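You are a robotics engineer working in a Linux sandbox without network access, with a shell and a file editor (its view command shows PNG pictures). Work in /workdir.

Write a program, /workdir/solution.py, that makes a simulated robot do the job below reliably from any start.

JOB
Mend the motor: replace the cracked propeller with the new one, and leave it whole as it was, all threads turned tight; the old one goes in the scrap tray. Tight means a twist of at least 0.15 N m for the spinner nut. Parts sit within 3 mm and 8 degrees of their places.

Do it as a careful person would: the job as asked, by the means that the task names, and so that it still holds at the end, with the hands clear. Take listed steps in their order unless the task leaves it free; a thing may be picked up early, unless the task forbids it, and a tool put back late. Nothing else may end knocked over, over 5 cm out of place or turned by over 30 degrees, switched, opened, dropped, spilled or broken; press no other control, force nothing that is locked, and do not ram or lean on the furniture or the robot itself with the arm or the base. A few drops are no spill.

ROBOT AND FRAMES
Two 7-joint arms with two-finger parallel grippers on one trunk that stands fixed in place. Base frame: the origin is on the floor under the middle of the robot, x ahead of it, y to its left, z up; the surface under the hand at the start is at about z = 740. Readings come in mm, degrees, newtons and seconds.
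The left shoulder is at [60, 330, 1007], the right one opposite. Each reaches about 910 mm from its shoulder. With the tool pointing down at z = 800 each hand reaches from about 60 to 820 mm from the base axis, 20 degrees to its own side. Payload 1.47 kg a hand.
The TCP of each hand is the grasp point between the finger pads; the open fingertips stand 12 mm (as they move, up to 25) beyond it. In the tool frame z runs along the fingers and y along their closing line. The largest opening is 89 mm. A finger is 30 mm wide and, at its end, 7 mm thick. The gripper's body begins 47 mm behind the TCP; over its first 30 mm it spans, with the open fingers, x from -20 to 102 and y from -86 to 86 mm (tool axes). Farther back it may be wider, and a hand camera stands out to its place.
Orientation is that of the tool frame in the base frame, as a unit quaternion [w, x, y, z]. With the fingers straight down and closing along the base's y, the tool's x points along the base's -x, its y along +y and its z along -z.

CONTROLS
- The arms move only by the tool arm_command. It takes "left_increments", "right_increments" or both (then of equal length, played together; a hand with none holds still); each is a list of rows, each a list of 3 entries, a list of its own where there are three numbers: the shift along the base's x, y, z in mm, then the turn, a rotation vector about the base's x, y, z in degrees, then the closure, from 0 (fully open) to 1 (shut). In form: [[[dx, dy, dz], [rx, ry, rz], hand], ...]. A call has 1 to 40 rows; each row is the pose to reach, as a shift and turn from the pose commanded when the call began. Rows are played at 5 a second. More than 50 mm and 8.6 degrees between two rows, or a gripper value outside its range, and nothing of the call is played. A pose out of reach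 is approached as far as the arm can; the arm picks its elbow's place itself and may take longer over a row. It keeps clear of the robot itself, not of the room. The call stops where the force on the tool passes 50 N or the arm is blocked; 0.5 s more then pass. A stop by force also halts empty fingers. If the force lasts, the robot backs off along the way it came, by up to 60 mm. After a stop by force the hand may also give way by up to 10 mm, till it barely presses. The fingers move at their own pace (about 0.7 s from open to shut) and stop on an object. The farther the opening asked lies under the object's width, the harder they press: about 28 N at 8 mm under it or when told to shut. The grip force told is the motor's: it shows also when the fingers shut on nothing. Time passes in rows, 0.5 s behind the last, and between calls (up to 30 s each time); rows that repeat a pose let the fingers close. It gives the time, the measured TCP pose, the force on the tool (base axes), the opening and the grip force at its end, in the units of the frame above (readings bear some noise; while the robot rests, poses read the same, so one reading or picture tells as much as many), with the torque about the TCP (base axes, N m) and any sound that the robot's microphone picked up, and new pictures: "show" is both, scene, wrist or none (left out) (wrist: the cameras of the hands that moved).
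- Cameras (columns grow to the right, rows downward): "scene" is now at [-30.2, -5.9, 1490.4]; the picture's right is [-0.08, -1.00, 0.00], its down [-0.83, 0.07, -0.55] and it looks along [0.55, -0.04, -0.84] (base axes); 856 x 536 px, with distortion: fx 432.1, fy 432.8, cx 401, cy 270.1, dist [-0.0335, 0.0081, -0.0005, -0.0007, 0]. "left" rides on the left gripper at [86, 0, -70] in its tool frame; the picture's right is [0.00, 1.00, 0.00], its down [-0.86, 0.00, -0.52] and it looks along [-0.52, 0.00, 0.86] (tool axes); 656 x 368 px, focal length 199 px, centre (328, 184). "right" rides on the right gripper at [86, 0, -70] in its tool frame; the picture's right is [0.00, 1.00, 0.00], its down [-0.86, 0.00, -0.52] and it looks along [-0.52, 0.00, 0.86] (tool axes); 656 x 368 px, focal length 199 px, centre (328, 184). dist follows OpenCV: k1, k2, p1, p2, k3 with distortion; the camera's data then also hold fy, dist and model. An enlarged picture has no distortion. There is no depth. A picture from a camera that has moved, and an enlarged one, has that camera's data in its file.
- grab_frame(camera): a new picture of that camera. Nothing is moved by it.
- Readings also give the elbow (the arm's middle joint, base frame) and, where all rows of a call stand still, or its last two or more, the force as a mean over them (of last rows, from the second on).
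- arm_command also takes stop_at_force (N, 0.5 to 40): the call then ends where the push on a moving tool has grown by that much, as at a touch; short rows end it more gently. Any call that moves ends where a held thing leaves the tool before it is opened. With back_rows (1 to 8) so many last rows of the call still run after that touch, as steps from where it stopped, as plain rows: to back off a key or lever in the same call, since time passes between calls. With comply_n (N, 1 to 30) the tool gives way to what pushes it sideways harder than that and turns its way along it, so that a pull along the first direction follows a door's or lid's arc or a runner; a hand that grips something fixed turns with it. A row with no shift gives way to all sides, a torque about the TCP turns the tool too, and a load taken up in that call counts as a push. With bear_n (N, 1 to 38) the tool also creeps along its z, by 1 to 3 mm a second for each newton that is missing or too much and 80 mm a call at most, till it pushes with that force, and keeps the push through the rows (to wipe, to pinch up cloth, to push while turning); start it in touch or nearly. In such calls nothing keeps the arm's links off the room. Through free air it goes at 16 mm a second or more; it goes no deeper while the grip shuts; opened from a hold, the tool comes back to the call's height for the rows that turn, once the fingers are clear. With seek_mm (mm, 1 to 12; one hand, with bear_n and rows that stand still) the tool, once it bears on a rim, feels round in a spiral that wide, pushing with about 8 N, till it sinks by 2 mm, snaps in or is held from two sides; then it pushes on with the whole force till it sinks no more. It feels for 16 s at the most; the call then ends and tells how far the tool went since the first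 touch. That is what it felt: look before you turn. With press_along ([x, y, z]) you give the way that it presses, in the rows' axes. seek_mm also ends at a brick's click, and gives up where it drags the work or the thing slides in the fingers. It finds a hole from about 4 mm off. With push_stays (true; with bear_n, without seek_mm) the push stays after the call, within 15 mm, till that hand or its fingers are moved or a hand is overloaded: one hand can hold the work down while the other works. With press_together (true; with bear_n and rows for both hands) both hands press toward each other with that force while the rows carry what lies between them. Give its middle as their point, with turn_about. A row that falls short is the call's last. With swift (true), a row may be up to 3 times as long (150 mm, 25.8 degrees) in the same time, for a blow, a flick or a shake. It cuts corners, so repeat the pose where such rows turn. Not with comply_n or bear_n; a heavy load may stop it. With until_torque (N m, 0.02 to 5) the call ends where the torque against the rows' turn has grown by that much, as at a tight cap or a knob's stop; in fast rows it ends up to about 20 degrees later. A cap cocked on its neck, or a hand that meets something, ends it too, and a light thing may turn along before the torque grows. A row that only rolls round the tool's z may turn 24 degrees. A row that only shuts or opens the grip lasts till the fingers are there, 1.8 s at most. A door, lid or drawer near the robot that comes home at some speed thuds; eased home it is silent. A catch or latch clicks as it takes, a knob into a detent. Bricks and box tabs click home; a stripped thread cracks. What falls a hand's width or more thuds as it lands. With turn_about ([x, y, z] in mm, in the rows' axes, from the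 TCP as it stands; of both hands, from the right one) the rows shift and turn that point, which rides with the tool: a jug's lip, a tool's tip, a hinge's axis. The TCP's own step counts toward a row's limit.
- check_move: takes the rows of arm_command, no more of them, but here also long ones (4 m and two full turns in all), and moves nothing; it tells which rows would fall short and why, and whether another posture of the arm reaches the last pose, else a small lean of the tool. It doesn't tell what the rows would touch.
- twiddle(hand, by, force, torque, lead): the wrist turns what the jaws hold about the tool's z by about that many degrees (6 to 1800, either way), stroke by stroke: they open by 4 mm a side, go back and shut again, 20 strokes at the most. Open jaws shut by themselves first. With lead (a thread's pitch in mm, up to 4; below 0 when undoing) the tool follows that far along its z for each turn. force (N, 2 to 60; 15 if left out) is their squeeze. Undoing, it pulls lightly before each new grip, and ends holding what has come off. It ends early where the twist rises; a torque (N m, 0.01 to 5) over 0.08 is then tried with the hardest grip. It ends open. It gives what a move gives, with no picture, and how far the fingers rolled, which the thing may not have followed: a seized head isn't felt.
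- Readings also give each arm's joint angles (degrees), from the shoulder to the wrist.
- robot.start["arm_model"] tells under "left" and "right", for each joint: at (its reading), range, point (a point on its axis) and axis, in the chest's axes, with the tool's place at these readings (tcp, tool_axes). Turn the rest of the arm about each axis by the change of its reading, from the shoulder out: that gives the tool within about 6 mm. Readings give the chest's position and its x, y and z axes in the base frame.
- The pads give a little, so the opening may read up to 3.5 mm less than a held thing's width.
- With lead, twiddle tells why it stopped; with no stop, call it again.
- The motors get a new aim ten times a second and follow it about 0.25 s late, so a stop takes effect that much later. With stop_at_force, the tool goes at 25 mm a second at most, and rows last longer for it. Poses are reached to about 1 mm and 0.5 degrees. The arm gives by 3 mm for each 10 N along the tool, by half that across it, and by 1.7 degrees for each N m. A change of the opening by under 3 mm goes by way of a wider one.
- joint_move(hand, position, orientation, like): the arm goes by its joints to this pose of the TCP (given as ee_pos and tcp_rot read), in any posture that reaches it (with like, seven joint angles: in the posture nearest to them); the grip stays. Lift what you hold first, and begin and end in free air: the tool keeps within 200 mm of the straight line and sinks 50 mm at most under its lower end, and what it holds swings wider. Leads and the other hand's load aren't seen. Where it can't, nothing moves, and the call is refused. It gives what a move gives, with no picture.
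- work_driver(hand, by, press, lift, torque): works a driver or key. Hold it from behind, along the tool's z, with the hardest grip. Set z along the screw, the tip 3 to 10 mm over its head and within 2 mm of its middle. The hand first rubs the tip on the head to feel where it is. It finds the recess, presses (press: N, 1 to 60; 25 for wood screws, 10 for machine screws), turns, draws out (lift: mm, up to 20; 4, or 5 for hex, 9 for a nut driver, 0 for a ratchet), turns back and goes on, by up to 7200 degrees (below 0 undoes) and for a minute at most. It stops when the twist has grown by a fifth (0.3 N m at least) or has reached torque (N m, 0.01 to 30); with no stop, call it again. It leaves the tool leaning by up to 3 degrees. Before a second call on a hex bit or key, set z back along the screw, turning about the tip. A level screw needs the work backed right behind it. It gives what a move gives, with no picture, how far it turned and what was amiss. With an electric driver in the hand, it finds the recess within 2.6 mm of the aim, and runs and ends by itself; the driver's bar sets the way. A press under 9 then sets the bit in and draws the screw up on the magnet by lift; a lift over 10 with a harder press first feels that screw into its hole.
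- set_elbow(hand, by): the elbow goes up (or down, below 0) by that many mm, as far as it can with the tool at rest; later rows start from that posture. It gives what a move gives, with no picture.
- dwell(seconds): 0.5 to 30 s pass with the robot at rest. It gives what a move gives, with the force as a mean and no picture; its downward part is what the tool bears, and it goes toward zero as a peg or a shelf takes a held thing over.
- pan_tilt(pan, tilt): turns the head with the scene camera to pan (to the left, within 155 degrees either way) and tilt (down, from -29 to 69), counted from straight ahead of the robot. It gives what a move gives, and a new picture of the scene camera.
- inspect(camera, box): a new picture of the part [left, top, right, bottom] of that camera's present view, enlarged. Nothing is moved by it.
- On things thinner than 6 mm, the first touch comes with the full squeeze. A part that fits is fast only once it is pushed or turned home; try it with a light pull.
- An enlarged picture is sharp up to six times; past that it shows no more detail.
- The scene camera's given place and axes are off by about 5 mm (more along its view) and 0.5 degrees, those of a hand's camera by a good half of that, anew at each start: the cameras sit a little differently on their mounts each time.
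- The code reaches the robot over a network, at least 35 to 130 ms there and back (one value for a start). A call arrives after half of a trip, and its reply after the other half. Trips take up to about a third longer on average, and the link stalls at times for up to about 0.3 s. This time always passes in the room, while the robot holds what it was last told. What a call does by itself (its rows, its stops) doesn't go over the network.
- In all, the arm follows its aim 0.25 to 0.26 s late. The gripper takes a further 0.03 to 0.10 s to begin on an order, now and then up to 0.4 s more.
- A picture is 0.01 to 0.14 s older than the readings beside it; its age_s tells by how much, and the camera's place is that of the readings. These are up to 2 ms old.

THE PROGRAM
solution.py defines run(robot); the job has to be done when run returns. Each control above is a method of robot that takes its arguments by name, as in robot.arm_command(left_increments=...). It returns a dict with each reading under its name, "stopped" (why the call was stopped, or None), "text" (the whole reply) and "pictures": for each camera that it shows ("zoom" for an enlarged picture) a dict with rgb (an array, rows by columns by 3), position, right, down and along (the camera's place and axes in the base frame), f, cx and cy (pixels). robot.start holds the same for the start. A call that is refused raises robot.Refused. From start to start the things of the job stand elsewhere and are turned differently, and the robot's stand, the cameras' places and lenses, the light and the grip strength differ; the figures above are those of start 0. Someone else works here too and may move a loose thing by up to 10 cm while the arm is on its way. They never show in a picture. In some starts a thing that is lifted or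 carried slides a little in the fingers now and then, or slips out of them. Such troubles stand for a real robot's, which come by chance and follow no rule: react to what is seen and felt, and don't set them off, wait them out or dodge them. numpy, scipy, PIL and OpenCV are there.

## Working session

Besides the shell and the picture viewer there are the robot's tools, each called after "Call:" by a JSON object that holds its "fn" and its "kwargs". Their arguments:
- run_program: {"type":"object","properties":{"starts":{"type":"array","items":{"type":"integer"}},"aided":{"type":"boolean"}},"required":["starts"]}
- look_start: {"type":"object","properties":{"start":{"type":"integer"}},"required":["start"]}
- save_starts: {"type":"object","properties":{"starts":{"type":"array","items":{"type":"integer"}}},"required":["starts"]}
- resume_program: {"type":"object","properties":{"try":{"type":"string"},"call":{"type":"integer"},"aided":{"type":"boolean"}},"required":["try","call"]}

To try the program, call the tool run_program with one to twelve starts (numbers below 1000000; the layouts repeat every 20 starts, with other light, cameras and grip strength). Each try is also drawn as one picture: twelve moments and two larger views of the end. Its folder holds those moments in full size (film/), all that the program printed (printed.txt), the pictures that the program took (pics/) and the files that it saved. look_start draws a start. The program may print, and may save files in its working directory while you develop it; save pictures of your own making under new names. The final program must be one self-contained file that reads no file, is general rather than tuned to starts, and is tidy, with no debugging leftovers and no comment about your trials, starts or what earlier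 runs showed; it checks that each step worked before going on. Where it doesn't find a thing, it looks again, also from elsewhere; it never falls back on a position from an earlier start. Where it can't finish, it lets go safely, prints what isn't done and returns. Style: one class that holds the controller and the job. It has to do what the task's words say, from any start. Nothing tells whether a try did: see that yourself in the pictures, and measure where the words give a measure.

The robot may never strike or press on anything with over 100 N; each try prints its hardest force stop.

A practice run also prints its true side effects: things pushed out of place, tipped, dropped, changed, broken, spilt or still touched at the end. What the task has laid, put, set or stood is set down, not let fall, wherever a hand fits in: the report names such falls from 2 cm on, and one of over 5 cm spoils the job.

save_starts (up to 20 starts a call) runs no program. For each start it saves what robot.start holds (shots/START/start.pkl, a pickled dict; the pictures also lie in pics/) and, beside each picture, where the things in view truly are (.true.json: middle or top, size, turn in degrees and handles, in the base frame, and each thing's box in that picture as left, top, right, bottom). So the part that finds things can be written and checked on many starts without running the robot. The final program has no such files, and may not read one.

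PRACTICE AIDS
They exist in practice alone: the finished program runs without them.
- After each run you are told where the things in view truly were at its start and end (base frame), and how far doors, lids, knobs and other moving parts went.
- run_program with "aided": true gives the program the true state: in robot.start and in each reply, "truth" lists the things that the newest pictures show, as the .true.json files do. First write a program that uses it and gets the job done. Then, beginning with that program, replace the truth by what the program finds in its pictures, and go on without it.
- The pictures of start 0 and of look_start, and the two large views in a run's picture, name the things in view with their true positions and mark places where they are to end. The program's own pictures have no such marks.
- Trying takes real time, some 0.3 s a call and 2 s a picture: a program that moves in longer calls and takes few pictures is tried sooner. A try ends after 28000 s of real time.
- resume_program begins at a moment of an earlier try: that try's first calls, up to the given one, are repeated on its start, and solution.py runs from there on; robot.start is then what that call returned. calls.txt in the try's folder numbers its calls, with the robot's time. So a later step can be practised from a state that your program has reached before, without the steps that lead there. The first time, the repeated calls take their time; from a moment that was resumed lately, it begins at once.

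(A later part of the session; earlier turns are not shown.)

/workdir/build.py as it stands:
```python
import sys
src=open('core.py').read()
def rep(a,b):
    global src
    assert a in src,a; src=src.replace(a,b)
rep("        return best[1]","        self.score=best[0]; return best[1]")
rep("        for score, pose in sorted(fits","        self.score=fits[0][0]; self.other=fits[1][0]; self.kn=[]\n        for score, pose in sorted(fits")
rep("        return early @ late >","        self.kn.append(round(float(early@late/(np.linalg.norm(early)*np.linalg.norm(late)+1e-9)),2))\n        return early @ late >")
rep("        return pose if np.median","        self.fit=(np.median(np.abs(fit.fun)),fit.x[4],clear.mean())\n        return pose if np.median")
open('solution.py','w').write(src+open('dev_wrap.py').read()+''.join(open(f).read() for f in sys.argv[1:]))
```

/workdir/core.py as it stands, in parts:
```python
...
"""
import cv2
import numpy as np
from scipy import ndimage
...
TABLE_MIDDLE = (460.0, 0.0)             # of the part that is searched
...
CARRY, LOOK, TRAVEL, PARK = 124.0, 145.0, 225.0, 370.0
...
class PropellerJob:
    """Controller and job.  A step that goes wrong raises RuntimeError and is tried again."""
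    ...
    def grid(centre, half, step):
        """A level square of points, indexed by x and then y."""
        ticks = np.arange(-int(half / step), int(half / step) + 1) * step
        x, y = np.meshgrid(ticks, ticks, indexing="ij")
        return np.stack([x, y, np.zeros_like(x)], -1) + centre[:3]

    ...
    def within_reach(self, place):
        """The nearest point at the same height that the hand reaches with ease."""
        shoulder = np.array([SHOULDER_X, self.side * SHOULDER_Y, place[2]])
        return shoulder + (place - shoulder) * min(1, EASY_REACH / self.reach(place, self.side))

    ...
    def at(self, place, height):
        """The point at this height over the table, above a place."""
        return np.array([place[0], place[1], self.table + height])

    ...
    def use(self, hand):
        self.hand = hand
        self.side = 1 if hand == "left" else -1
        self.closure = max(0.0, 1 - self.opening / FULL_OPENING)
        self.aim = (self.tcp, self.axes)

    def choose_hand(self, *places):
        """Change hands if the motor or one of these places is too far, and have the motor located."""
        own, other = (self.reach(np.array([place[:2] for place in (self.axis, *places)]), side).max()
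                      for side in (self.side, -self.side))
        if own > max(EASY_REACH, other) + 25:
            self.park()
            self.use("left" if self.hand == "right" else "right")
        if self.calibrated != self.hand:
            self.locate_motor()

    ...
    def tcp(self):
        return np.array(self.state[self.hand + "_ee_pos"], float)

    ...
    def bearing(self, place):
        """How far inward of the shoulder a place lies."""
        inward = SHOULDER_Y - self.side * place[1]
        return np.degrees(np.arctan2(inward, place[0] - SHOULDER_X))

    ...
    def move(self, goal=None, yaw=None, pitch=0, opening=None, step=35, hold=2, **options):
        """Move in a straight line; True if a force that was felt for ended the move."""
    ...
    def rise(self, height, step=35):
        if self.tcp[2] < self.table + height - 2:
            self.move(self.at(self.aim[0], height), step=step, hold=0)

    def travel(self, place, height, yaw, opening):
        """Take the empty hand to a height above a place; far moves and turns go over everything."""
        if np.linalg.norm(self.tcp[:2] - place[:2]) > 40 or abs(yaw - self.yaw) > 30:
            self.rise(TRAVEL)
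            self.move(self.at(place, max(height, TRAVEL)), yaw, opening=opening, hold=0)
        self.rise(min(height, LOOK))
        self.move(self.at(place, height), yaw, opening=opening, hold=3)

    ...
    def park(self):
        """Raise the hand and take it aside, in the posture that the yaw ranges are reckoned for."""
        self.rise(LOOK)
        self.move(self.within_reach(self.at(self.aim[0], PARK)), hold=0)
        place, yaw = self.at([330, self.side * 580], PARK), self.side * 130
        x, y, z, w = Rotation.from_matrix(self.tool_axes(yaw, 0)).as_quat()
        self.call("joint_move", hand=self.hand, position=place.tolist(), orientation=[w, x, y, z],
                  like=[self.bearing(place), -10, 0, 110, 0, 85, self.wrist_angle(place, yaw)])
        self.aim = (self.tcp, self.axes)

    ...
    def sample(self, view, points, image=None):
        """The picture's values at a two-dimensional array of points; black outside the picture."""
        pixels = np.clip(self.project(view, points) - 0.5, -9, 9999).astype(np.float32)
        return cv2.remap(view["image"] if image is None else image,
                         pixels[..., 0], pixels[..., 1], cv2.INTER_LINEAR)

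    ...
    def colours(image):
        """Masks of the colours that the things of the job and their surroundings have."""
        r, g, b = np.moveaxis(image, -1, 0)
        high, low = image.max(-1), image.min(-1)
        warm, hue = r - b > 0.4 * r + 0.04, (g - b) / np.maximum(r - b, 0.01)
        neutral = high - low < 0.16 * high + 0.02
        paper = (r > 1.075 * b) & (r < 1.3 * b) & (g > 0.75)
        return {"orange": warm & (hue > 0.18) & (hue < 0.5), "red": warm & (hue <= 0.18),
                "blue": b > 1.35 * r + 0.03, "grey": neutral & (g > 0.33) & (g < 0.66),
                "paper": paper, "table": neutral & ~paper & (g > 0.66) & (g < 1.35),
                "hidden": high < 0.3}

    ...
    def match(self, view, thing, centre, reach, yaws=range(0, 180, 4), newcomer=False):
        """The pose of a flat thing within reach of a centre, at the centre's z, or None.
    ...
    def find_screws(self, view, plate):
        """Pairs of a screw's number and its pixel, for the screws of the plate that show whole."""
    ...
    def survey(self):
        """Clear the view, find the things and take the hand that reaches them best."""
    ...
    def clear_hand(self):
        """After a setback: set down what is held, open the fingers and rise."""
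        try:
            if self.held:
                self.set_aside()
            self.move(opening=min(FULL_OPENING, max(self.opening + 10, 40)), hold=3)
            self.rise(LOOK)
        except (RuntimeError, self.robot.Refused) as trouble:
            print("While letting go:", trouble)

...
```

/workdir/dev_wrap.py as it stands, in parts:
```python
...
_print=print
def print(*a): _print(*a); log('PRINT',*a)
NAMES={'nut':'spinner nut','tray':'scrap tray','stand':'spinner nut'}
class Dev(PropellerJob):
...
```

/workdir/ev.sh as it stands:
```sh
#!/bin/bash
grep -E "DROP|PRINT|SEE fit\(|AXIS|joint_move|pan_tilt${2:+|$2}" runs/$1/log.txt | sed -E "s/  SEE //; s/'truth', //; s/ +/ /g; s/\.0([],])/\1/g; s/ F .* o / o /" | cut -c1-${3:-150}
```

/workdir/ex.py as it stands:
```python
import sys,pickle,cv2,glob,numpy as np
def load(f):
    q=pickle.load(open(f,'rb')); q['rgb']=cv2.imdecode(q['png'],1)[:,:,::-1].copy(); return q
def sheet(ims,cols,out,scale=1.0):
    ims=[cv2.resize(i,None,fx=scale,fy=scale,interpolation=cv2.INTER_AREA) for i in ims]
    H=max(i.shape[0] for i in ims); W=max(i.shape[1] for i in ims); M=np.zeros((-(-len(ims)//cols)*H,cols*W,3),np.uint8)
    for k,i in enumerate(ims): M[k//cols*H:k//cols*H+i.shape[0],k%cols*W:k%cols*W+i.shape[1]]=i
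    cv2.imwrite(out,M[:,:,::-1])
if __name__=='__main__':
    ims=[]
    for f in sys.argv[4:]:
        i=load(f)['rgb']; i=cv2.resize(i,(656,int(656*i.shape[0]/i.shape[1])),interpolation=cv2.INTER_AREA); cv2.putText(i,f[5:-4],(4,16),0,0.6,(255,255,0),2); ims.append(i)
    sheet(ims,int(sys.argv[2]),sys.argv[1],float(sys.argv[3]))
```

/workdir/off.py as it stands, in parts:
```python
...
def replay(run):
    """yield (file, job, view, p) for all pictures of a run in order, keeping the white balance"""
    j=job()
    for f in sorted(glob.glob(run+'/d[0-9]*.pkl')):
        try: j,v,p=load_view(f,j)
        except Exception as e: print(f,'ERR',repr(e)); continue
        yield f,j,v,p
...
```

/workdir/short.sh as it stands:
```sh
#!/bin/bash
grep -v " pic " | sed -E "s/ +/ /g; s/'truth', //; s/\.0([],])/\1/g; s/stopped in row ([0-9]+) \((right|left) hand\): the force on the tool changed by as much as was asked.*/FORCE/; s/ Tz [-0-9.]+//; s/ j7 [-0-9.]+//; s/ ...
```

```bash
cd /workdir && ./ev.sh 021_start214 "STEP|match stand" 150 | head -60; grep -m1 -B9 -A6 "PRINT Setback: the arm stopped short" runs/021_start214/log.txt | ./short.sh 420
```

```text
STEP survey
#2 joint_move l 3.8 [ 330.4 580.3 1110.4] y129.9 [0.2 0.1] o 89.1 0.0 j7 -92.2 
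#4 joint_move r 7.5 [ 330.4 -580.2 1110.2] y-130.2 [0. 0.1] o 88.7 0.1 j7 -92.0 
match stand [504.8 -56. 748.2 88. ] 0.55 ([515, -70, 822], -90, 0) ERR [-10.2 14. -73.8] -2.0
STEP locate_motor
match stand None 0.20 ([515, -70, 822], -90, 0) 
#10 joint_move r 23.7 [ 328.4 -581.8 1109.2] y-130.2 [-0.2 0.4] o 88.7 0.1 j7 -92.8 
match stand [504.8 -56. 748.2 88. ] 0.56 ([515, -70, 822], -90, 0) ERR [-10.2 14. -73.8] -2.0
PRINT Setback: the hand's camera did not see the stand
match stand None 0.20 ([515, -70, 822], -90, 0) 
#17 joint_move r 38.6 [ 330.7 -579.5 1109.7] y-129.9 [-0.2 -0.1] o 88.7 0.0 j7 -92.6 
match stand [504.8 -56. 748.2 88. ] 0.55 ([515, -70, 822], -90, 0) ERR [-10.2 14. -73.8] -2.0
PRINT Setback: the hand's camera did not see the stand
match stand None 0.20 ([515, -70, 822], -90, 0) 
#24 joint_move r 52.8 [ 331.3 -580.6 1109.7] y-129.9 [0. 0.1] o 88.7 0.1 j7 -92.6 
match stand [504.8 -56. 748.2 88. ] 0.55 ([515, -70, 822], -90, 0) ERR [-10.2 14. -73.8] -2.0
PRINT Setback: the hand's camera did not see the stand
match stand None 0.20 ([515, -70, 822], -90, 0) 
#31 joint_move r 67.2 [ 331.7 -579. 1110.1] y-129.9 [ 0.1 -0.2] o 88.7 0.0 j7 -91.6 
match stand [504.8 -56. 748.2 88. ] 0.56 ([515, -70, 822], -90, 0) ERR [-10.2 14. -73.8] -2.0
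PRINT Setback: the hand's camera did not see the stand
match stand [510.8 -57.5 748.2 88. ] 0.21 ([515, -70, 822], -90, 0) ERR [ -4.2 12.5 -73.8] -2.0
AXIS right [514.83 -69.99 748.46] 90.07434105658827 740.2624935646035 [-2.44 0.92 -3.52 0.05 -0.03 -0.15] [-0.71 -0.2 -0.16] [-9.31 4.19 0. ]
STEP remove_nut
PRINT Setback: the nut slipped out of the fingers
fit(r lie 0.30 kn [-0.01] at [512. 16.]) nut None 0.06 ([649, -35, 752], 60, 101) 
fit(r lie 0.32 kn [-0.19] at [402. -2.]) nut None 0.22 ([649, -35, 752], 60, 101) 
fit(r lie 0.22 kn [0.22] at [400. 42.]) nut None 0.12 ([649, -35, 752], 60, 101) 
fit(r lie 0.36 kn [0.01, 0.15] at [426. -70.]) nut None 0.36 ([649, -35, 752], 60, 101) 
fit(r lie 0.20 kn [] at [280. 136.]) nut None 0.12 ([649, -35, 752], 60, 101) 
fit(r lie 0.57 kn [0.65] at [646. -34.]) nut [649.2 -34.35 752.3 114. 104. ] 0.26 ([649, -35, 752], 60, 101) ERR [0.2 0.6 0.3] 54.0
fit(r lie 0.52 kn [0.62] at [649. -32.]) nut [649.45 -35.1 752.3 114. 104. ] 0.24 ([649, -35, 752], 60, 101) ERR [ 0.5 -0.1 0.3] 54.0
fit(r lie 0.25 kn [0.85] at [430. -32.]) nut [437.75 -35.25 755.6 0. 0. ] 0.40 ([437, -35, 755], -76, 0) ERR [ 0.8 -0.2 0.6] 76.0
fit( lie 0.35 kn [0.88] at [438. -35.]) nut [437.75 -35.5 755.6 0. 0. ] 0.40 ([437, -35, 755], -76, 0) ERR [ 0.8 -0.5 0.6] 76.0
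PRINT Setback: the nut slipped out of the fingers
fit(r lie 0.21 kn [0.79] at [465. 66.]) nut [466.35 59.15 755.6 0. 0. ] 0.32 ([466, 60, 755], -164, 0) ERR [ 0.4 -0.8 0.6] -16.0
fit( lie 0.27 kn [0.81] at [466. 59.]) nut [466.35 59.15 755.6 0. 0. ] 0.35 ([466, 60, 755], -164, 0) ERR [ 0.4 -0.8 0.6] -16.0
STEP scrap_old_propeller
STEP fit_new_propeller
STEP refit_nut
fit(r lie 0.18 kn [0.94] at [474. 138.]) nut [474.25 130.1 755.6 0. 0. ] 0.34 ([474, 131, 755], -164, 0) ERR [ 0.2 -0.9 0.6] -16.0
fit( lie 0.23 kn [0.73] at [474. 130.]) nut [473. 131.1 755.6 0. 0. ] 0.35 ([474, 131, 755], -164, 0) ERR [-1. 0.1 0.6] -16.0
PRINT Setback: the nut slipped out of the fingers
fit(r lie 0.48 kn [0.69] at [587. 91.]) nut [593.05 92.15 752.3 36. 104. ] 0.16 ([592, 91, 751], 71, 112) ERR [1. 1.2 1.3] -35.0
#255 joint_move r 624.0 [ 330.7 -579.2 1110. ] y-130.1 [ 0.2 -0.2] o 44.0 0.0 j7 -91.8 
match stand [517.11 -63.19 748.3 92. ] 0.42 ([592, 91, 751], 71, 112) ERR [ -74.9 -154.2 -2.7] 21.0
AXIS left [514.92 -70.07 748.42] 90.05752870439119 740.1 [-5.07 1.63 4.16 -0.02 0.14 -0.02] [-0.05 0.76 0.17] [-9.31 4.19 0. ]
fit(l lie 0.47 kn [0.69] at [599. 82.]) nut [593.55 91.4 752.3 36. 104. ] 0.28 ([592, 91, 751], 71, 112) ERR [1.5 0.4 1.3] -35.0
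PRINT Setback: the arm stopped short: out of reach
PRINT Setback: the arm stopped short: out of reach
PRINT Setback: the arm stopped short: out of reach
PRINT Setback: the arm stopped short: out of reach
STEP park
PRINT Setback: the arm stopped short: out of reach
PRINT Setback: the arm stopped short: out of reach
PRINT Setback: the arm stopped short: out of reach
PRINT Setback: the arm stopped short: out of reach
PRINT Setback: the arm stopped short: out of reach
PRINT Not done: screwing the nut on tight
#286 mv l 682.4 [596.1 93.1 769. ] y216.1 [ 0.1 -20.1] F [0.1, -0.1, -0.4] o 24.8 21.0 
#287 mv l 685.4 [596.2 93.8 863. ] y216.0 [ 0.1 -20.1] F [0.4, 0.1, -0.9] o 24.8 20.7 
#288 mv l 690.4 [435.6 -61. 863.4] y89.9 [-0.4 69.9] F [0.1, 0, -0.2] o 24.8 21.4 
#289 mv l 692.1 [433.6 -57.9 793.7] y89.9 [-0.4 69.9] F [-0.1, 0.1, -0.9] o 24.8 21.3 
#290 mv {sf: 3} l 696.3 [435.2 -58.8 766.9] y89.5 [-1. 69.9] F [-3.8, 1.1, 0] o 24.9 20.7 ['the left wrist leant on something, up to 56 N', 'hardest press of base, trunk or arm so far: 56 N', 'stops so far: 1', 'stopped in row 18 (left hand): the arm was blocked (hand on something outside); the commanded pose is now the measured one']
#291 mv l 698.0 [435.9 -58.8 766.8] y89.5 [-1. 69.9] F [-0.5, -1, -0.7] o 39.1 0.0 ['the left wrist leant on something, up to 27 N', 'hardest press of base, trunk or arm so far: 56 N', 'stops so far: 1']
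#292 mv l 699.4 [437.5 -61. 886.1] y89.6 [-1. 69.8] F [-1, -0.7, 0.5] o 39.1 0.1 ['hardest press of base, trunk or arm so far: 56 N', 'stops so far: 1']
#293 mv l 700.9 [435.3 -59.6 963.3] y89.5 [-1. 69.9] F [0.3, 0.2, -0.3] o 39.1 0.2 ['hardest press of base, trunk or arm so far: 56 N', 'stops so far: 1']
#294 mv l 703.4 [433.9 -58.1 964.4] y44.4 [-0.4 34.3] F [-0.7, 0, 0.4] o 43.9 0.1 ['left hand out of reach, approached as far as the arm can: row 8 (row 8: joint 6 at its end (1 is at the shoulder); short by 1.0 mm and 3.0 degrees)', 'hardest press of base, trunk or arm so far: 56 N', 'stops so far: 1']
PRINT Setback: the arm stopped short: out of reach
#295 mv l 705.0 [433.9 -58.2 964.3] y44.4 [-0.4 34.3] F [0.1, -0.1, 0] o 53.8 0.0 ['hardest press of base, trunk or arm so far: 56 N', 'stops so far: 1']
#296 mv l 706.8 [468.2 -63. 965.4] y64.1 [-1.1 19.3] F [0.2, 0.5, 0.4] o 0.2 17.0 ['left hand out of reach, approached as far as the arm can: row 4 (row 4: joint 6 at its end (1 is at the shoulder); short by 6.0 mm and 4.0 degrees)', 'hardest press of base, trunk or arm so far: 56 N', 'stops so far: 1']
PRINT Setback: the arm stopped short: out of reach
#297 mv l 708.6 [468.5 -62.8 964.9] y64.1 [-1. 19.4] F [-0.3, -1.1, 0.1] o 39.9 0.0 ['hardest press of base, trunk or arm so far: 56 N', 'stops so far: 1']
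#298 mv l 709.8 [469.3 -63.2 964.8] y64.6 [-1.2 19. ] F [0.4, 1.1, 0.6] o 0.0 17.7 ['left hand out of reach, approached as far as the arm can: row 1 (row 1: the arm is stretched; short by 9.0 mm and 6.0 degrees)', 'hardest press of base, trunk or arm so far: 56 N', 'stops so far: 1']
PRINT Setback: the arm stopped short: out of reach
```

```bash
cd /workdir && ls runs/021_start214/d00*.pkl; python3 ex.py tmp/a.png 2 1 runs/021_start214/d001* runs/021_start214/d002* runs/021_start214/d004* runs/021_start214/d010*
```

```text
runs/021_start214/d001_survey_scene.pkl
runs/021_start214/d002_locate_motor.pkl
runs/021_start214/d003_locate_motor_scene.pkl
runs/021_start214/d004_locate_motor.pkl
runs/021_start214/d005_locate_motor_scene.pkl
runs/021_start214/d006_locate_motor.pkl
runs/021_start214/d007_locate_motor_scene.pkl
runs/021_start214/d008_locate_motor.pkl
runs/021_start214/d009_locate_motor_scene.pkl
```

View /workdir/tmp/a.png

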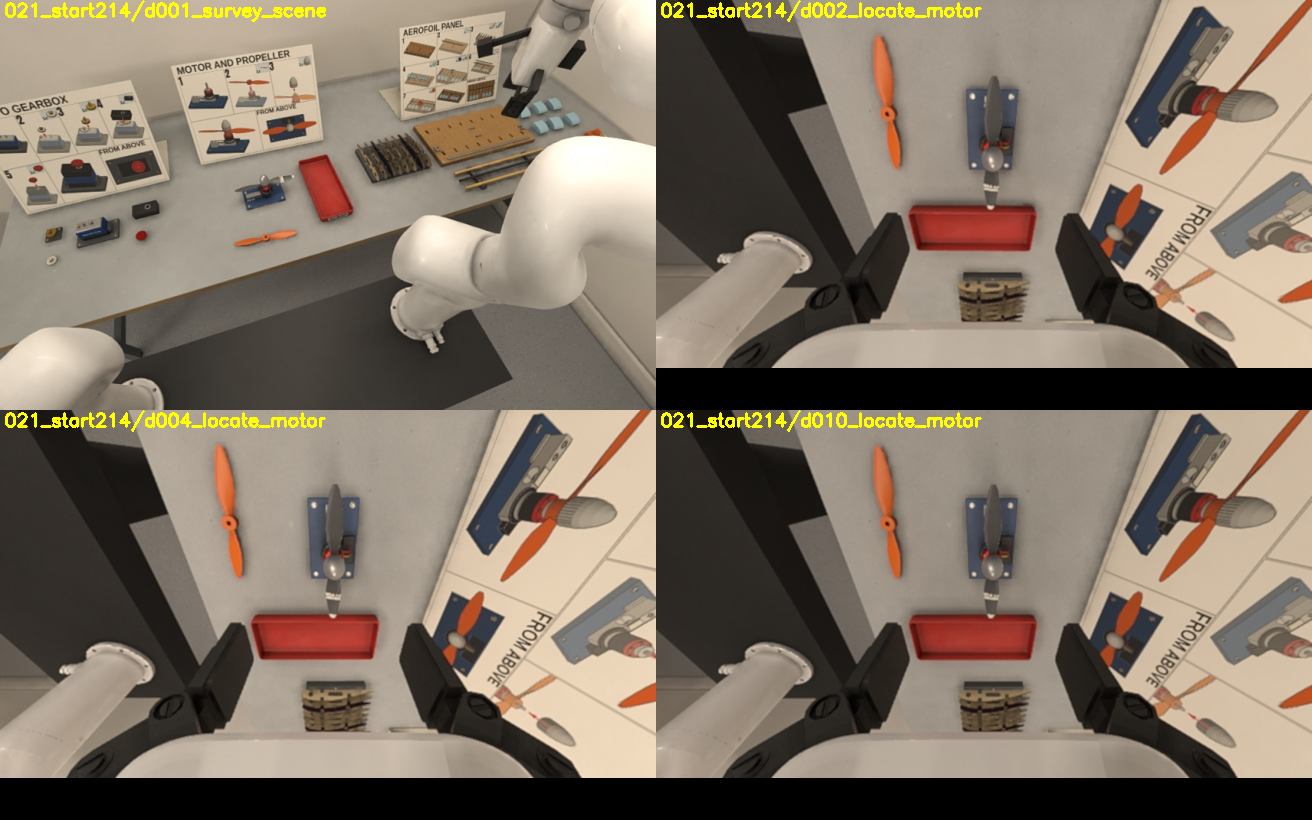

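```bash
cd /workdir && ls runs/021_start214/film/ ; sed -n '286,296p' runs/021_start214/calls.txt | cut -c1-150; grep -h "match stand" runs/02[01]_*/log.txt | awk '{for(i=1;i<=NF;i++) if($i ~ /^0\.[0-9][0-9]$/) {print $i; break}}' | sort -n | tr '\n' ' '; cat kin.py | head -50; python3 - <<'EOF'
import pickle
S=pickle.load(open('/workdir/shots/0/start.pkl','rb'))
for k,v in S['arm_model']['left'].items(): print(k,v)
EOF
```

```text
00_0s.png
01_24s.png
02_39s.png
03_61s.png
04_81s.png
05_108s.png
06_189s.png
07_327s.png
08_411s.png
09_509s.png
10_629s.png
11_727s.png
286 682.4 s arm_command
287 685.4 s arm_command
288 690.4 s arm_command
289 692.1 s arm_command
290 696.3 s arm_command
291 698.0 s arm_command
292 699.4 s arm_command
293 700.9 s arm_command
294 703.4 s arm_command
295 705.0 s arm_command
296 706.8 s arm_command
0.20 0.20 0.20 0.20 0.20 0.21 0.25 0.27 0.33 0.33 0.34 0.34 0.34 0.34 0.35 0.36 0.36 0.36 0.37 0.37 0.39 0.39 0.40 0.41 0.41 0.42 0.43 0.48 0.50 0.54 0.54 0.55 0.55 0.55 0.55 0.55 0.56 0.56 0.56 0.56 0.56 0.57 0.58 0.58 0.58 0.58 0.59 0.60 0.60 0.61 0.61 0.61 0.61 0.65 import numpy as np, pickle
from scipy.spatial.transform import Rotation as Rot
from scipy.optimize import least_squares
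DOWN = np.array([[-1.,0,0],[0,1,0],[0,0,-1]])
def down(yaw): return Rot.from_euler('z',yaw,degrees=True).as_matrix()@DOWN
def fk(m,q,chest=np.array([0,0,1006.8])):
    R=np.eye(3); t=np.zeros(3); pts=[]
    for a,p,ax,v in zip(m['at'],m['point'],m['axis'],q):
        p=np.array(p); pts.append(R@p+t+chest)
        Ri=Rot.from_rotvec(np.array(ax)/np.linalg.norm(ax)*np.radians(v-a)).as_matrix()
        t=t+R@(p-Ri@p); R=R@Ri
    return R@m['tcp']+t+chest, R@np.array(m['tool_axes']).T, np.array(pts)
def ik(m,P,R,q0,w=0.02):
    def f(q):
        p,r,_=fk(m,q)
        return np.r_[p-P,Rot.from_matrix(r@R.T).as_rotvec(degrees=True)*5,w*(q-q0)]
    rg=np.array(m['range'])
    return least_squares(f,np.clip(q0,rg[:,0]+1,rg[:,1]-1),bounds=(rg[:,0],rg[:,1])).x
if __name__=='__main__':
    for s in range(20):
        d=pickle.load(open(f'shots/{s}/start.pkl','rb'))
        print(s,np.round(d['left_joint angles']).astype(int),np.round(d['right_joint angles']).astype(int),np.round(d['right_elbow']),d['head pan, tilt'],d['chest position'])
    d=pickle.load(open('shots/0/start.pkl','rb'))
    for h,s in(('left',1),('right',-1)):
        m=d['arm_model'][h]
        for P,y in [([450,0,900],90*s),([330,430*s,1100],90*s),([280,560*s,1100],90*s),([300,520*s,1050],60*s)]:
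            q0=np.array(m['at']); q0[6]=-70
            q=ik(m,np.array(P),down(y),q0); print(h,P,y,q.round(),fk(m,q)[2][3].round())
at [38.86, -18.09, -15.25, 123.55, -4.88, 73.99, -154.32]
range [[-175.0, 175.0], [-116.0, 118.0], [-175.0, 175.0], [-3.0, 181.0], [-175.0, 175.0], [-95.0, 178.0], [-175.0, 175.0]]
point [[60.0, 330.0, 0.0], [60.0, 330.0, 0.0], [-10.8, 387.1, 278.5], [35.3, 367.6, 294.2], [354.1, 221.7, 274.0], [354.1, 221.7, 274.0], [422.6, 188.8, 177.0]]
axis [[0.0, 0.0, -1.0], [0.6274, 0.7787, 0.0], [0.2418, -0.1948, -0.9506], [0.4106, 0.9082, -0.0817], [-0.8663, 0.4165, 0.2758], [0.4333, 0.9013, 0.0], [0.0, 0.0, 1.0]]
slides [False, False, False, False, False, False, False]
tcp [422.6, 188.8, 27.2]
tool_axes [[-1.0, -0.0001, 0.0], [-0.0001, 1.0, 0.0], [0.0, 0.0, -1.0]]
```

```bash
cd /workdir && for s in 215 218; do ./ev.sh 021_start$s "STEP|leant" 150 | grep -v AXIS | sed -n '5,40p'; done; grep -l leant runs/0[12]*/log.txt
```

```text
STEP remove_nut
PRINT Setback: the nut slipped out of the fingers
fit(r lie 0.34 kn [-0.35] at [ 446. -212.]) nut None 0.13 ([367, -170, 751], 32, 112) 
fit(r lie 0.45 kn [0.75] at [ 346. -160.]) nut [ 368.15 -170.45 752.1 321. 104. ] 0.22 ([367, -170, 751], 32, 112) ERR [ 1.1 -0.4 1.1] -71.0
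fit(r lie 0.28 kn [-0.09] at [ 440. -144.]) nut None 0.17 ([367, -170, 751], 32, 112) 
fit(r lie 0.43 kn [0.74] at [ 360. -170.]) nut [ 368.65 -169.45 752.1 324. 104. ] 0.19 ([367, -170, 751], 32, 112) ERR [1.6 0.6 1.1] -68.0
fit(r lie 0.47 kn [0.66] at [ 359. -161.]) nut [ 364.9 -167.95 752.1 309. 104. ] 0.09 ([365, -168, 752], 23, 106) ERR [-0.1 0.1 0.1] -74.0
fit(r lie 0.53 kn [0.68] at [234. -59.]) nut [240.2 -70.75 752.1 273. 104. ] 0.30 ([240, -71, 752], -14, 106) ERR [0.2 0.2 0.1] -73.0
PRINT Setback: the nut slipped out of the fingers
fit(r lie 0.05 kn [] at [241. 9.]) nut None 0.00 ([206, -223, 751], 148, 112) 
fit(r lie 0.22 kn [-0.69] at [331. 5.]) nut None 0.09 ([206, -223, 751], 148, 112) 
fit(r lie 0.15 kn [] at [375. -65.]) nut None 0.03 ([206, -223, 751], 148, 112) 
fit(r lie 0.23 kn [0.25] at [ 375. -127.]) nut None 0.12 ([206, -223, 751], 148, 112) 
fit(r lie 0.21 kn [] at [ 375. -153.]) nut None 0.12 ([206, -223, 751], 148, 112) 
fit(r lie 0.31 kn [-0.04] at [ 437. -205.]) nut None 0.19 ([206, -223, 751], 148, 112) 
fit(r lie 0.59 kn [0.73] at [ 215. -217.]) nut [ 206.9 -218.8 752.1 78. 104. ] 0.35 ([206, -223, 751], 148, 112) ERR [0.9 4.2 1.1] -70.0
fit(r lie 0.43 kn [0.65] at [ 201. -225.]) nut [ 207.4 -221.55 752.1 78. 104. ] 0.14 ([206, -223, 751], 148, 112) ERR [1.4 1.4 1.1] -70.0
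fit(r lie 0.47 kn [0.47] at [252. -45.]) nut [246.85 -49.05 752.1 90. 104. ] 0.10 ([246, -51, 751], 161, 112) ERR [0.8 2. 1.1] -71.0
#178 mv {'stop_at_force': 3} r 548.9 [245.5 -59.2 778.1] y-89.6 [ 0.2 70.1] o 26.0 27.9 j7 -46.2 ['the right forearm leant on something, up to 55 N', 
fit(r lie 0.23 kn [0.77] at [254. 159.]) nut [245.8 151.5 755.4 0. 0. ] 0.33 ([246, 151, 755], -134, 0) ERR [-0.2 0.5 0.4] -46.0
fit( lie 0.25 kn [0.8] at [246. 152.]) nut [246.05 151.25 755.4 0. 0. ] 0.37 ([246, 151, 755], -134, 0) ERR [0.1 0.2 0.4] -46.0
STEP scrap_old_propeller
STEP fit_new_propeller
STEP refit_nut
fit(r lie 0.18 kn [0.87] at [ 315. -111.]) nut [ 315.35 -119.35 755.4 0. 0. ] 0.30 ([315, -119, 755], -74, 0) ERR [ 0.4 -0.3 0.4] 74.0
fit( lie 0.26 kn [0.8] at [ 315. -119.]) nut [ 315.85 -118.85 755.4 0. 0. ] 0.36 ([315, -119, 755], -74, 0) ERR [0.9 0.2 0.4] 74.0
STEP park
#287 joint_move r 899.1 [ 330.7 -579.6 1109.5] y-129.9 [-0. -0.1] o 34.1 0.0 j7 -92.1 ['hardest press of base, trunk or arm so far: 54 N', 'stops so f
PRINT The motor is mended.
STEP remove_nut
PRINT Setback: the nut slipped out of the fingers
fit(l lie 0.47 kn [0.7] at [340. -52.]) nut [346.75 -53.05 752. 306. 104. ] 0.27 ([347, -53, 752], 72, 101) ERR [-0.2 -0. 0. ] 54.0
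fit(l lie 0.51 kn [0.69] at [341. -45.]) nut [347. -53.05 752. 306. 104. ] 0.19 ([347, -53, 752], 72, 101) ERR [ 0. -0. 0.] 54.0
fit(l lie 0.56 kn [0.73] at [311. 30.]) nut [315. 19.2 752. 270. 104. ] 0.45 ([315, 20, 752], 36, 101) ERR [ 0. -0.8 0. ] 54.0
fit(l lie 0.25 kn [0.1] at [445. 68.]) nut None 0.07 ([314, 17, 755], -71, 0) 
fit(l lie 0.26 kn [0.86] at [319. 10.]) nut [313.45 17.85 755.3 0. 0. ] 0.39 ([314, 17, 755], -71, 0) ERR [-0.6 0.9 0.3] 71.0
fit( lie 0.30 kn [0.76] at [313. 18.]) nut [313.45 18.1 755.3 0. 0. ] 0.40 ([314, 17, 755], -71, 0) ERR [-0.6 1.1 0.3] 71.0
STEP scrap_old_propeller
STEP fit_new_propeller
STEP refit_nut
fit(l lie 0.37 kn [0.05, -0.13] at [269. 110.]) nut None 0.39 ([315, -21, 755], -71, 0) 
fit(l lie 0.26 kn [0.81] at [319. -30.]) nut [314.95 -20.65 755.3 0. 0. ] 0.40 ([315, -21, 755], -71, 0) ERR [-0.1 0.4 0.3] 71.0
fit( lie 0.33 kn [0.77] at [315. -21.]) nut [314.95 -20.4 755.3 0. 0. ] 0.42 ([315, -21, 755], -71, 0) ERR [-0.1 0.6 0.3] 71.0
PRINT Setback: the nut slipped out of the fingers
fit(l lie 0.37 kn [-0.02, 0.05] at [466. 109.]) nut None 0.38 ([215, 117, 755], 85, 0) 
fit(l lie 0.36 kn [-0.05, -0.34] at [414. 47.]) nut None 0.28 ([215, 117, 755], 85, 0) 
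fit(l lie 0.16 kn [] at [ 422. -131.]) nut None 0.07 ([215, 117, 755], 85, 0) 
fit(l lie 0.14 kn [] at [ 400. -131.]) nut None 0.02 ([215, 117, 755], 85, 0) 
fit(l lie 0.14 kn [] at [ 378. -131.]) nut None 0.01 ([215, 117, 755], 85, 0) 
fit(l lie 0.21 kn [] at [ 478. -133.]) nut None 0.15 ([215, 117, 755], 85, 0) 
fit(l lie 0.32 kn [0.91] at [222. 105.]) nut [215. 116.7 755.3 0. 0. ] 0.46 ([215, 117, 755], 85, 0) ERR [ 0. -0.3 0.3] -85.0
fit(l lie 0.23 kn [0.8] at [215. 119.]) nut [216.25 116.7 755.3 0. 0. ] 0.38 ([215, 117, 755], 85, 0) ERR [ 1.2 -0.3 0.3] -85.0
fit( lie 0.29 kn [0.89] at [216. 117.]) nut [215.5 116.45 755.3 0. 0. ] 0.40 ([215, 117, 755], 85, 0) ERR [ 0.5 -0.5 0.3] -85.0
STEP park
#231 joint_move l 735.5 [ 329.2 581.2 1110.1] y130.2 [0.1 0. ] o 34.2 0.1 j7 -92.3 
PRINT The motor is mended.
runs/020_start201/log.txt
runs/021_start214/log.txt
runs/021_start215/log.txt
```

```bash
cd /workdir && grep -B3 -m1 leant runs/020_start201/log.txt | ./short.sh 330; grep -A9 -m1 leant runs/021_start215/log.txt | ./short.sh 130; cat > m9.py <<'EOF'
from off import *
ims=[]
for run in sorted(glob.glob('runs/02[01]_*')):
    for f,j,v,p in replay(run):
        if p['cam']=='scene': continue
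        t=p['truth']['spinner nut']['centre']
        q=j.match(v,'stand',np.array([t[0],t[1],748.]),60)
        if j.score<0.335:
            P=j.grid(np.array([t[0],t[1],748.]),110,1); im=j.sample(v,P); m=j.colours(im)
            M=np.zeros(im.shape,np.uint8); M[m['blue']]=(0,0,255); M[m['paper']]=(255,255,0); M[m['hidden']&~m['blue']]=(90,90,90); M[m['table']]=(200,200,200)
            a=np.uint8(np.clip(im*150,0,255)); cv2.putText(a,'%s %.2f'%(run[-3:],j.score),(4,16),0,0.6,(255,255,0),2); ims.append(np.vstack([a,M]))
        break
sheet(ims,6,'tmp/a.png')
EOF
python3 m9.py
```

```text
#132 mv r 417.2 [288.1 31.8 856.3] y-89.8 [ -0.4 -20.2] F [0.1, 0.6, 0.2] o 24.7 28.2 
#133 mv r 420.6 [285.4 19.3 857. ] y-90.0 [-0.1 69.8] F [1, -0.4, -0.9] o 25.2 27.8 
#134 mv r 422.4 [285.8 21.2 787.5] y-90.0 [-0.1 69.8] F [-0.2, -0.4, -0.5] o 25.2 27.6 
#135 mv {sf: 3} r 426.9 [282.5 21.5 766.3] y-89.3 [ 0.5 70.2] F [-0.9, -0.2, 0] o 25.2 28.2 ['the right forearm leant on something, up to 56 N', 'hardest press of base, trunk or arm so far: 55 N', 'stops so far: 1', 'stopped in row 20 (right hand): the arm was blocked (forearm on something outside); the commanded pose is now the
#178 mv {sf: 3} r 548.9 [245.5 -59.2 778.1] y-89.6 [ 0.2 70.1] F [0, -0.4, -0.7] o 26.0 27.9 ['the right forearm leant on somethin
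#179 mv r 551.8 [244.9 -59. 864.6] y-89.8 [ 0.3 70.1] F [0.1, -0.3, 0.9] o 26.0 27.8 ['hardest press of base, trunk or arm so far:
#180 mv r 555.2 [244.8 139.7 864.6] y-90.1 [ 0.2 70.2] F [0.9, -0.2, -0.9] o 26.0 27.7 ['hardest press of base, trunk or arm so fa
#181 mv r 557.2 [245.2 140.4 793.5] y-90.1 [ 0. 70.2] F [-0.4, -0.3, -0.4] o 26.0 28.2 ['hardest press of base, trunk or arm so fa
#182 mv {sf: 3} r 561.3 [245.8 141. 765.3] y-90.0 [ 0.2 70.3] F [-0.4, 1.1, 0] o 26.0 27.8 ['hardest press of base, trunk or arm s
#183 mv r 563.2 [245.8 141. 765.2] y-90.1 [ 0.1 70.3] F [-0.4, 0.5, -0.6] o 39.6 0.0 ['hardest press of base, trunk or arm so far:
#184 mv r 564.6 [246.5 140. 886. ] y-90.2 [-0. 69.8] F [0.2, -0.7, -0.4] o 39.6 0.0 ['hardest press of base, trunk or arm so far: 
#185 mv r 566.2 [245.9 140.7 964.7] y-90.1 [-0.1 69.9] F [-0.3, 0.6, 0.5] o 39.6 0.0 ['hardest press of base, trunk or arm so far:
#186 mv r 570.3 [245.1 140.1 964.5] y-150.0 [-0.2 -0.2] F [-0.1, -0.4, 0.5] o 43.7 0.0 ['hardest press of base, trunk or arm so fa
#187 mv r 572.2 [245.4 140.4 884.9] y-150.0 [-0.3 -0.1] F [-0.6, 0.3, 0.3] o 43.7 0.0 ['hardest press of base, trunk or arm so far
```

View /workdir/tmp/a.png

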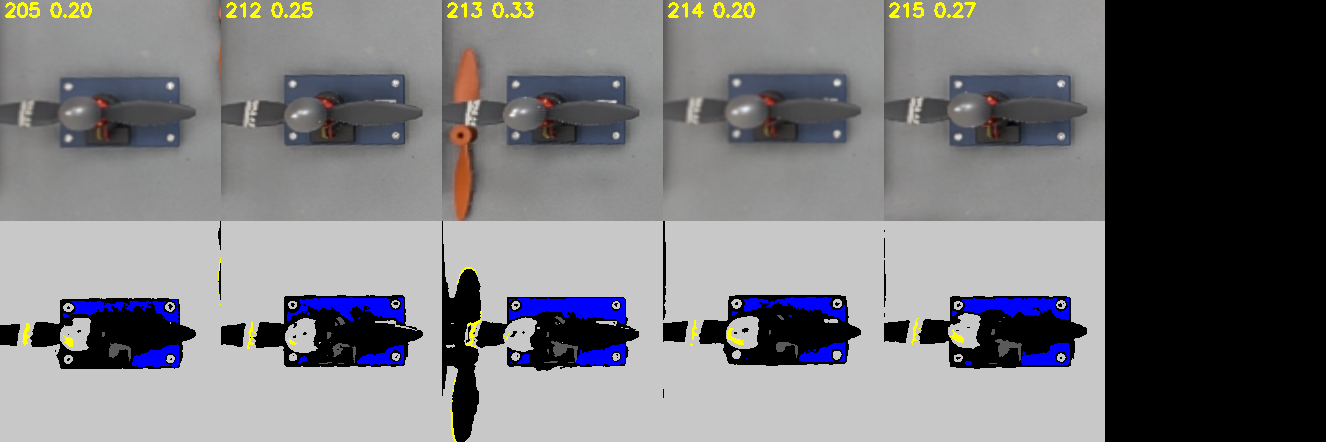

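```bash
cd /workdir && cat > m10.py <<'EOF'
import off
from off import *
old=PropellerJob.colours
def mk(k):
    def colours(image):
        m=old(image); m['blue']=image[...,2]>k*image[...,0]+0.03; return m
    return staticmethod(colours)
res={}
for run in sorted(glob.glob('runs/02[01]_*')):
    V=[]
    for f,j,v,p in replay(run):
        if 'remove' in f: break
        V.append((v,p))
    t=V[0][1]['truth']['spinner nut']['centre']; c=np.array([t[0],t[1],748.2])
    hand=[v for v,p in V if p['cam']!='scene']; line=run[-3:]
    for k in(1.35,1.2,1.13):
        PropellerJob.colours=mk(k)
        q=j.match(V[0][0],'stand',j.at(TABLE_MIDDLE,8.2),420); s0=j.score
        plate=j.match(hand[-7],'stand',c,60); s1=j.score
        n=[len(j.find_screws(v,plate)) for v in hand[-6:]] if plate is not None else [0]
        line+=' | %.2f %3.0f  %.2f %s n=%d'%(s0,np.linalg.norm(q[:2]-c[:2]),s1,None if plate is None else (plate-[*c,90])[[0,1,3]].round(),sum(n))
    print(line)
EOF
python3 m10.py
```

```text
200 | 0.61  12  0.22 [-4. 10.  2.] n=6 | 0.64  12  0.22 [-4. 10.  2.] n=8 | 0.69  12  0.23 [-4. 10.  2.] n=8
201 | 0.60  10  0.35 [ 0. 15. -2.] n=23 | 0.66  10  0.44 [ 0. 15. -2.] n=23 | 0.71  10  0.47 [ 0. 15. -2.] n=23
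202 | 0.58   9  0.26 [ 0.  9. -2.] n=7 | 0.64  10  0.30 [ 0.  9. -2.] n=12 | 0.69   9  0.30 [-2.  9.  2.] n=14
203 | 0.58  12  0.27 [0. 8. 2.] n=10 | 0.67  10  0.30 [ 0.  9. -2.] n=14 | 0.69  12  0.31 [0. 8. 2.] n=14
204 | 0.59  10  0.25 [0. 8. 2.] n=7 | 0.70  12  0.28 [0. 8. 2.] n=14 | 0.72  12  0.29 [0. 8. 2.] n=14
205 | 0.61  10  0.24 [ 0. 12.  2.] n=4 | 0.68   9  0.30 [ 0. 10. -2.] n=10 | 0.72   9  0.31 [ 0. 10.  2.] n=12
206 | 0.56  18  0.26 [0. 9. 2.] n=8 | 0.67  17  0.28 [0. 9. 2.] n=14 | 0.72  17  0.29 [0. 9. 2.] n=14
207 | 0.56  12  0.30 [ 0. 10. -2.] n=8 | 0.61  12  0.33 [ 0. 10. -2.] n=13 | 0.66  12  0.34 [ 0. 10. -2.] n=14
208 | 0.56   5  0.27 [ 0. 12.  2.] n=8 | 0.65   6  0.30 [ 0. 12. -2.] n=14 | 0.69   4  0.33 [ 0. 12. -2.] n=14
209 | 0.60   9  0.31 [ 0. 10.  2.] n=10 | 0.68   9  0.34 [ 0. 10.  2.] n=13 | 0.71   9  0.35 [ 0. 10. -2.] n=13
201 | 0.61  10  0.29 [ 0. 12. -2.] n=9 | 0.66  10  0.33 [ 0. 10.  2.] n=14 | 0.71  10  0.34 [ 0. 10.  2.] n=14
210 | 0.58  10  0.33 [ 0. 10.  2.] n=11 | 0.63  10  0.35 [-2. 10. -2.] n=14 | 0.68  10  0.36 [ 0. 10.  2.] n=14
211 | 0.61  18  0.26 [ 0.  9. -2.] n=7 | 0.68  15  0.30 [ 0.  8. -2.] n=8 | 0.73  15  0.31 [-2.  8.  2.] n=14
212 | 0.54  12  0.20 None n=0 | 0.62  12  0.20 None n=0 | 0.66  12  0.20 None n=0
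213 | 0.54  22  0.29 [ 0. 12. -2.] n=11 | 0.63  22  0.33 [ 0. 10.  2.] n=14 | 0.67  22  0.35 [ 0. 12.  2.] n=14
214 | 0.55  17  0.20 [-4. 12. -2.] n=20 | 0.67  15  0.38 [-3. 14. -2.] n=21 | 0.71  15  0.42 [-2. 14.  2.] n=21
215 | 0.55  11  0.27 [ 0. 16. -2.] n=22 | 0.64  11  0.42 [ 0. 16.  2.] n=23 | 0.65  11  0.45 [ 0. 16. -2.] n=24
216 | 0.48  11  0.21 [0. 9. 2.] n=10 | 0.52  11  0.24 [ 2.  9. -2.] n=14 | 0.57  11  0.25 [ 0.  9. -2.] n=15
217 | 0.58  17  0.32 [ 0. 10. -2.] n=11 | 0.66  17  0.34 [ 0. 10. -2.] n=12 | 0.74  17  0.35 [ 0. 10. -2.] n=14
218 | 0.57  12  0.43 [2. 9. 2.] n=22 | 0.63  12  0.47 [ 2.  9. -2.] n=22 | 0.66  14  0.50 [ 2.  9. -2.] n=22
219 | 0.65   8  0.20 None n=0 | 0.70   6  0.20 None n=0 | 0.70   6  0.20 None n=0
```

```bash
cd /workdir && sed -i "s/if 'remove' in f: break/if 'locate' not in f and 'survey' not in f: break/" m10.py && python3 m10.py
```

```text
200 | 0.61  12  0.34 [-2. 10. -2.] n=22 | 0.64  12  0.45 [-2. 10. -2.] n=22 | 0.69  12  0.47 [ 0. 10.  2.] n=22
201 | 0.60  10  0.35 [ 0. 15. -2.] n=23 | 0.66  10  0.44 [ 0. 15. -2.] n=23 | 0.71  10  0.47 [ 0. 15. -2.] n=23
202 | 0.58   9  0.39 [ 0.  8. -2.] n=22 | 0.64  10  0.44 [0. 8. 2.] n=22 | 0.69   9  0.47 [0. 9. 2.] n=22
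203 | 0.58  12  0.39 [-2.  9. -2.] n=22 | 0.67  10  0.45 [-2. 10. -2.] n=22 | 0.69  12  0.47 [-2. 10. -2.] n=22
204 | 0.59  10  0.36 [ 2.  9. -2.] n=22 | 0.70  12  0.45 [ 2.  9. -2.] n=22 | 0.72  12  0.47 [ 2.  9. -2.] n=22
205 | 0.61  10  0.20 [-2. 12. -6.] n=21 | 0.68   9  0.40 [ 2. 10. -2.] n=22 | 0.72   9  0.45 [ 2. 10.  2.] n=22
206 | 0.56  18  0.40 [-3.  6.  2.] n=22 | 0.67  17  0.45 [-3.  8. -2.] n=22 | 0.72  17  0.46 [-3.  8.  2.] n=22
207 | 0.56  12  0.34 [-2.  9. -2.] n=21 | 0.61  12  0.42 [-2.  9.  2.] n=22 | 0.66  12  0.47 [-2.  9.  2.] n=22
208 | 0.56   5  0.38 [-3. 14. -2.] n=22 | 0.65   6  0.45 [-2. 15.  2.] n=22 | 0.69   4  0.47 [-3. 15. -2.] n=22
209 | 0.60   9  0.37 [ 2. 12. -2.] n=22 | 0.68   9  0.44 [ 2. 12.  2.] n=23 | 0.71   9  0.47 [ 2. 10.  2.] n=23
201 | 0.61  10  0.34 [-2. 15. -2.] n=23 | 0.66  10  0.43 [ 0. 15. -2.] n=23 | 0.71  10  0.47 [ 0. 15. -2.] n=23
210 | 0.58  10  0.37 [ 0. 16.  2.] n=23 | 0.63  10  0.44 [ 0. 15.  2.] n=23 | 0.68  10  0.48 [ 0. 15.  2.] n=23
211 | 0.61  18  0.38 [ 0.  6. -2.] n=20 | 0.68  15  0.43 [0. 8. 2.] n=22 | 0.73  15  0.48 [0. 8. 2.] n=22
212 | 0.54  12  0.25 [-2. 14. -2.] n=21 | 0.62  12  0.42 [ 0. 14.  2.] n=22 | 0.66  12  0.44 [ 0. 14.  2.] n=23
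213 | 0.54  22  0.33 [-2. 14. -2.] n=22 | 0.63  22  0.43 [ 0. 14.  2.] n=23 | 0.67  22  0.46 [ 0. 14.  2.] n=23
214 | 0.55  17  0.20 [-4. 12. -2.] n=20 | 0.67  15  0.38 [-3. 14. -2.] n=21 | 0.71  15  0.42 [-2. 14.  2.] n=21
215 | 0.55  11  0.27 [ 0. 16. -2.] n=22 | 0.64  11  0.42 [ 0. 16.  2.] n=23 | 0.65  11  0.45 [ 0. 16. -2.] n=24
216 | 0.48  11  0.40 [ 0. 14.  2.] n=17 | 0.52  11  0.43 [ 0. 14.  2.] n=22 | 0.57  11  0.44 [-2. 15. -2.] n=22
217 | 0.58  17  0.42 [ 0. 10. -2.] n=22 | 0.66  17  0.46 [ 0.  9. -2.] n=22 | 0.74  17  0.48 [ 0. 10.  2.] n=22
218 | 0.57  12  0.43 [2. 9. 2.] n=22 | 0.63  12  0.47 [ 2.  9. -2.] n=22 | 0.66  14  0.50 [ 2.  9. -2.] n=22
219 | 0.65   8  0.34 [-3. 15. -2.] n=19 | 0.70   6  0.43 [-3. 15. -2.] n=19 | 0.70   6  0.46 [-3. 15. -2.] n=20
```

```bash
cd /workdir && python3 - <<'EOF'
s=open('core.py').read()
def rep(a,b):
    global s
    assert s.count(a)==1,(s.count(a),a); s=s.replace(a,b)
rep("b > 1.35 * r + 0.03","b > 1.16 * r + 0.03")
rep('''"""
import cv2''','''"""
from contextlib import suppress

import cv2''')
rep('''        self.rise(LOOK)
        self.move(self.within_reach(self.at(self.aim[0], PARK)), hold=0)
''','''        self.rise(LOOK)
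        with suppress(RuntimeError):            # as high as the arm's posture allows
            self.move(self.within_reach(self.at(self.aim[0], PARK)), hold=0)
''')
rep('''        """After a setback: set down what is held, open the fingers and rise."""''','''        """After a setback: set down what is held, open the fingers and withdraw."""''')
rep('''            self.rise(LOOK)
        except (Run''','''            self.park()
        except (Run''')
open('core.py','w').write(s)
EOF
cat > leantest.py <<'EOF'

def fk(m,q):
    R=np.eye(3); t=np.zeros(3); pts=[]
    for a,p,ax,v in zip(m['at'],m['point'],m['axis'],q):
        p=np.array(p); pts.append(R@p+t+[0,0,1006.8])
        Ri=Rotation.from_rotvec(np.array(ax)/np.linalg.norm(ax)*np.radians(v-a)).as_matrix()
        t=t+R@(p-Ri@p); R=R@Ri
    return np.array(pts)
def run(robot):
    j=Dev(robot); j.survey(); out=[]
    for hand in('right','left'):
        j.use(hand); m=robot.start['arm_model'][hand]
        for x,y in [(250,-150),(250,0),(250,130),(330,-200),(330,-60),(330,60),(330,180),(420,-150),(420,0),(420,130),(480,-60),(480,80)]:
            spot=np.array([x,-j.side*y,0.]); yaw=j.side*(270-j.bearing(spot))
            try:
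                j.travel(spot,TRAVEL,j.side*90,40); j.move(j.at(spot,LOOK),j.side*90,-25)
                j.move(j.at(spot,LOOK),yaw,58,step=18)
                q=j.state[hand+'_joint angles']; P=fk(m,q)
                _print(hand,x,y,'yaw %.0f'%yaw,np.round(q).astype(int),'W',(P[5]-[0,0,j.tcp[2]]).round(),'elbow dz %.0f'%(j.state[hand+'_elbow'][2]-j.tcp[2]))
                j.move(j.at(spot,TRAVEL),j.side*90,0)
            except RuntimeError as e:
                _print(hand,x,y,'FAIL',[l[:200] for l in j.state['text'].split('\n') if 'reach' in l or 'stopped' in l]); j.park()
        j.park()
EOF
python3 build.py leantest.py
```

```text
(no output)
```

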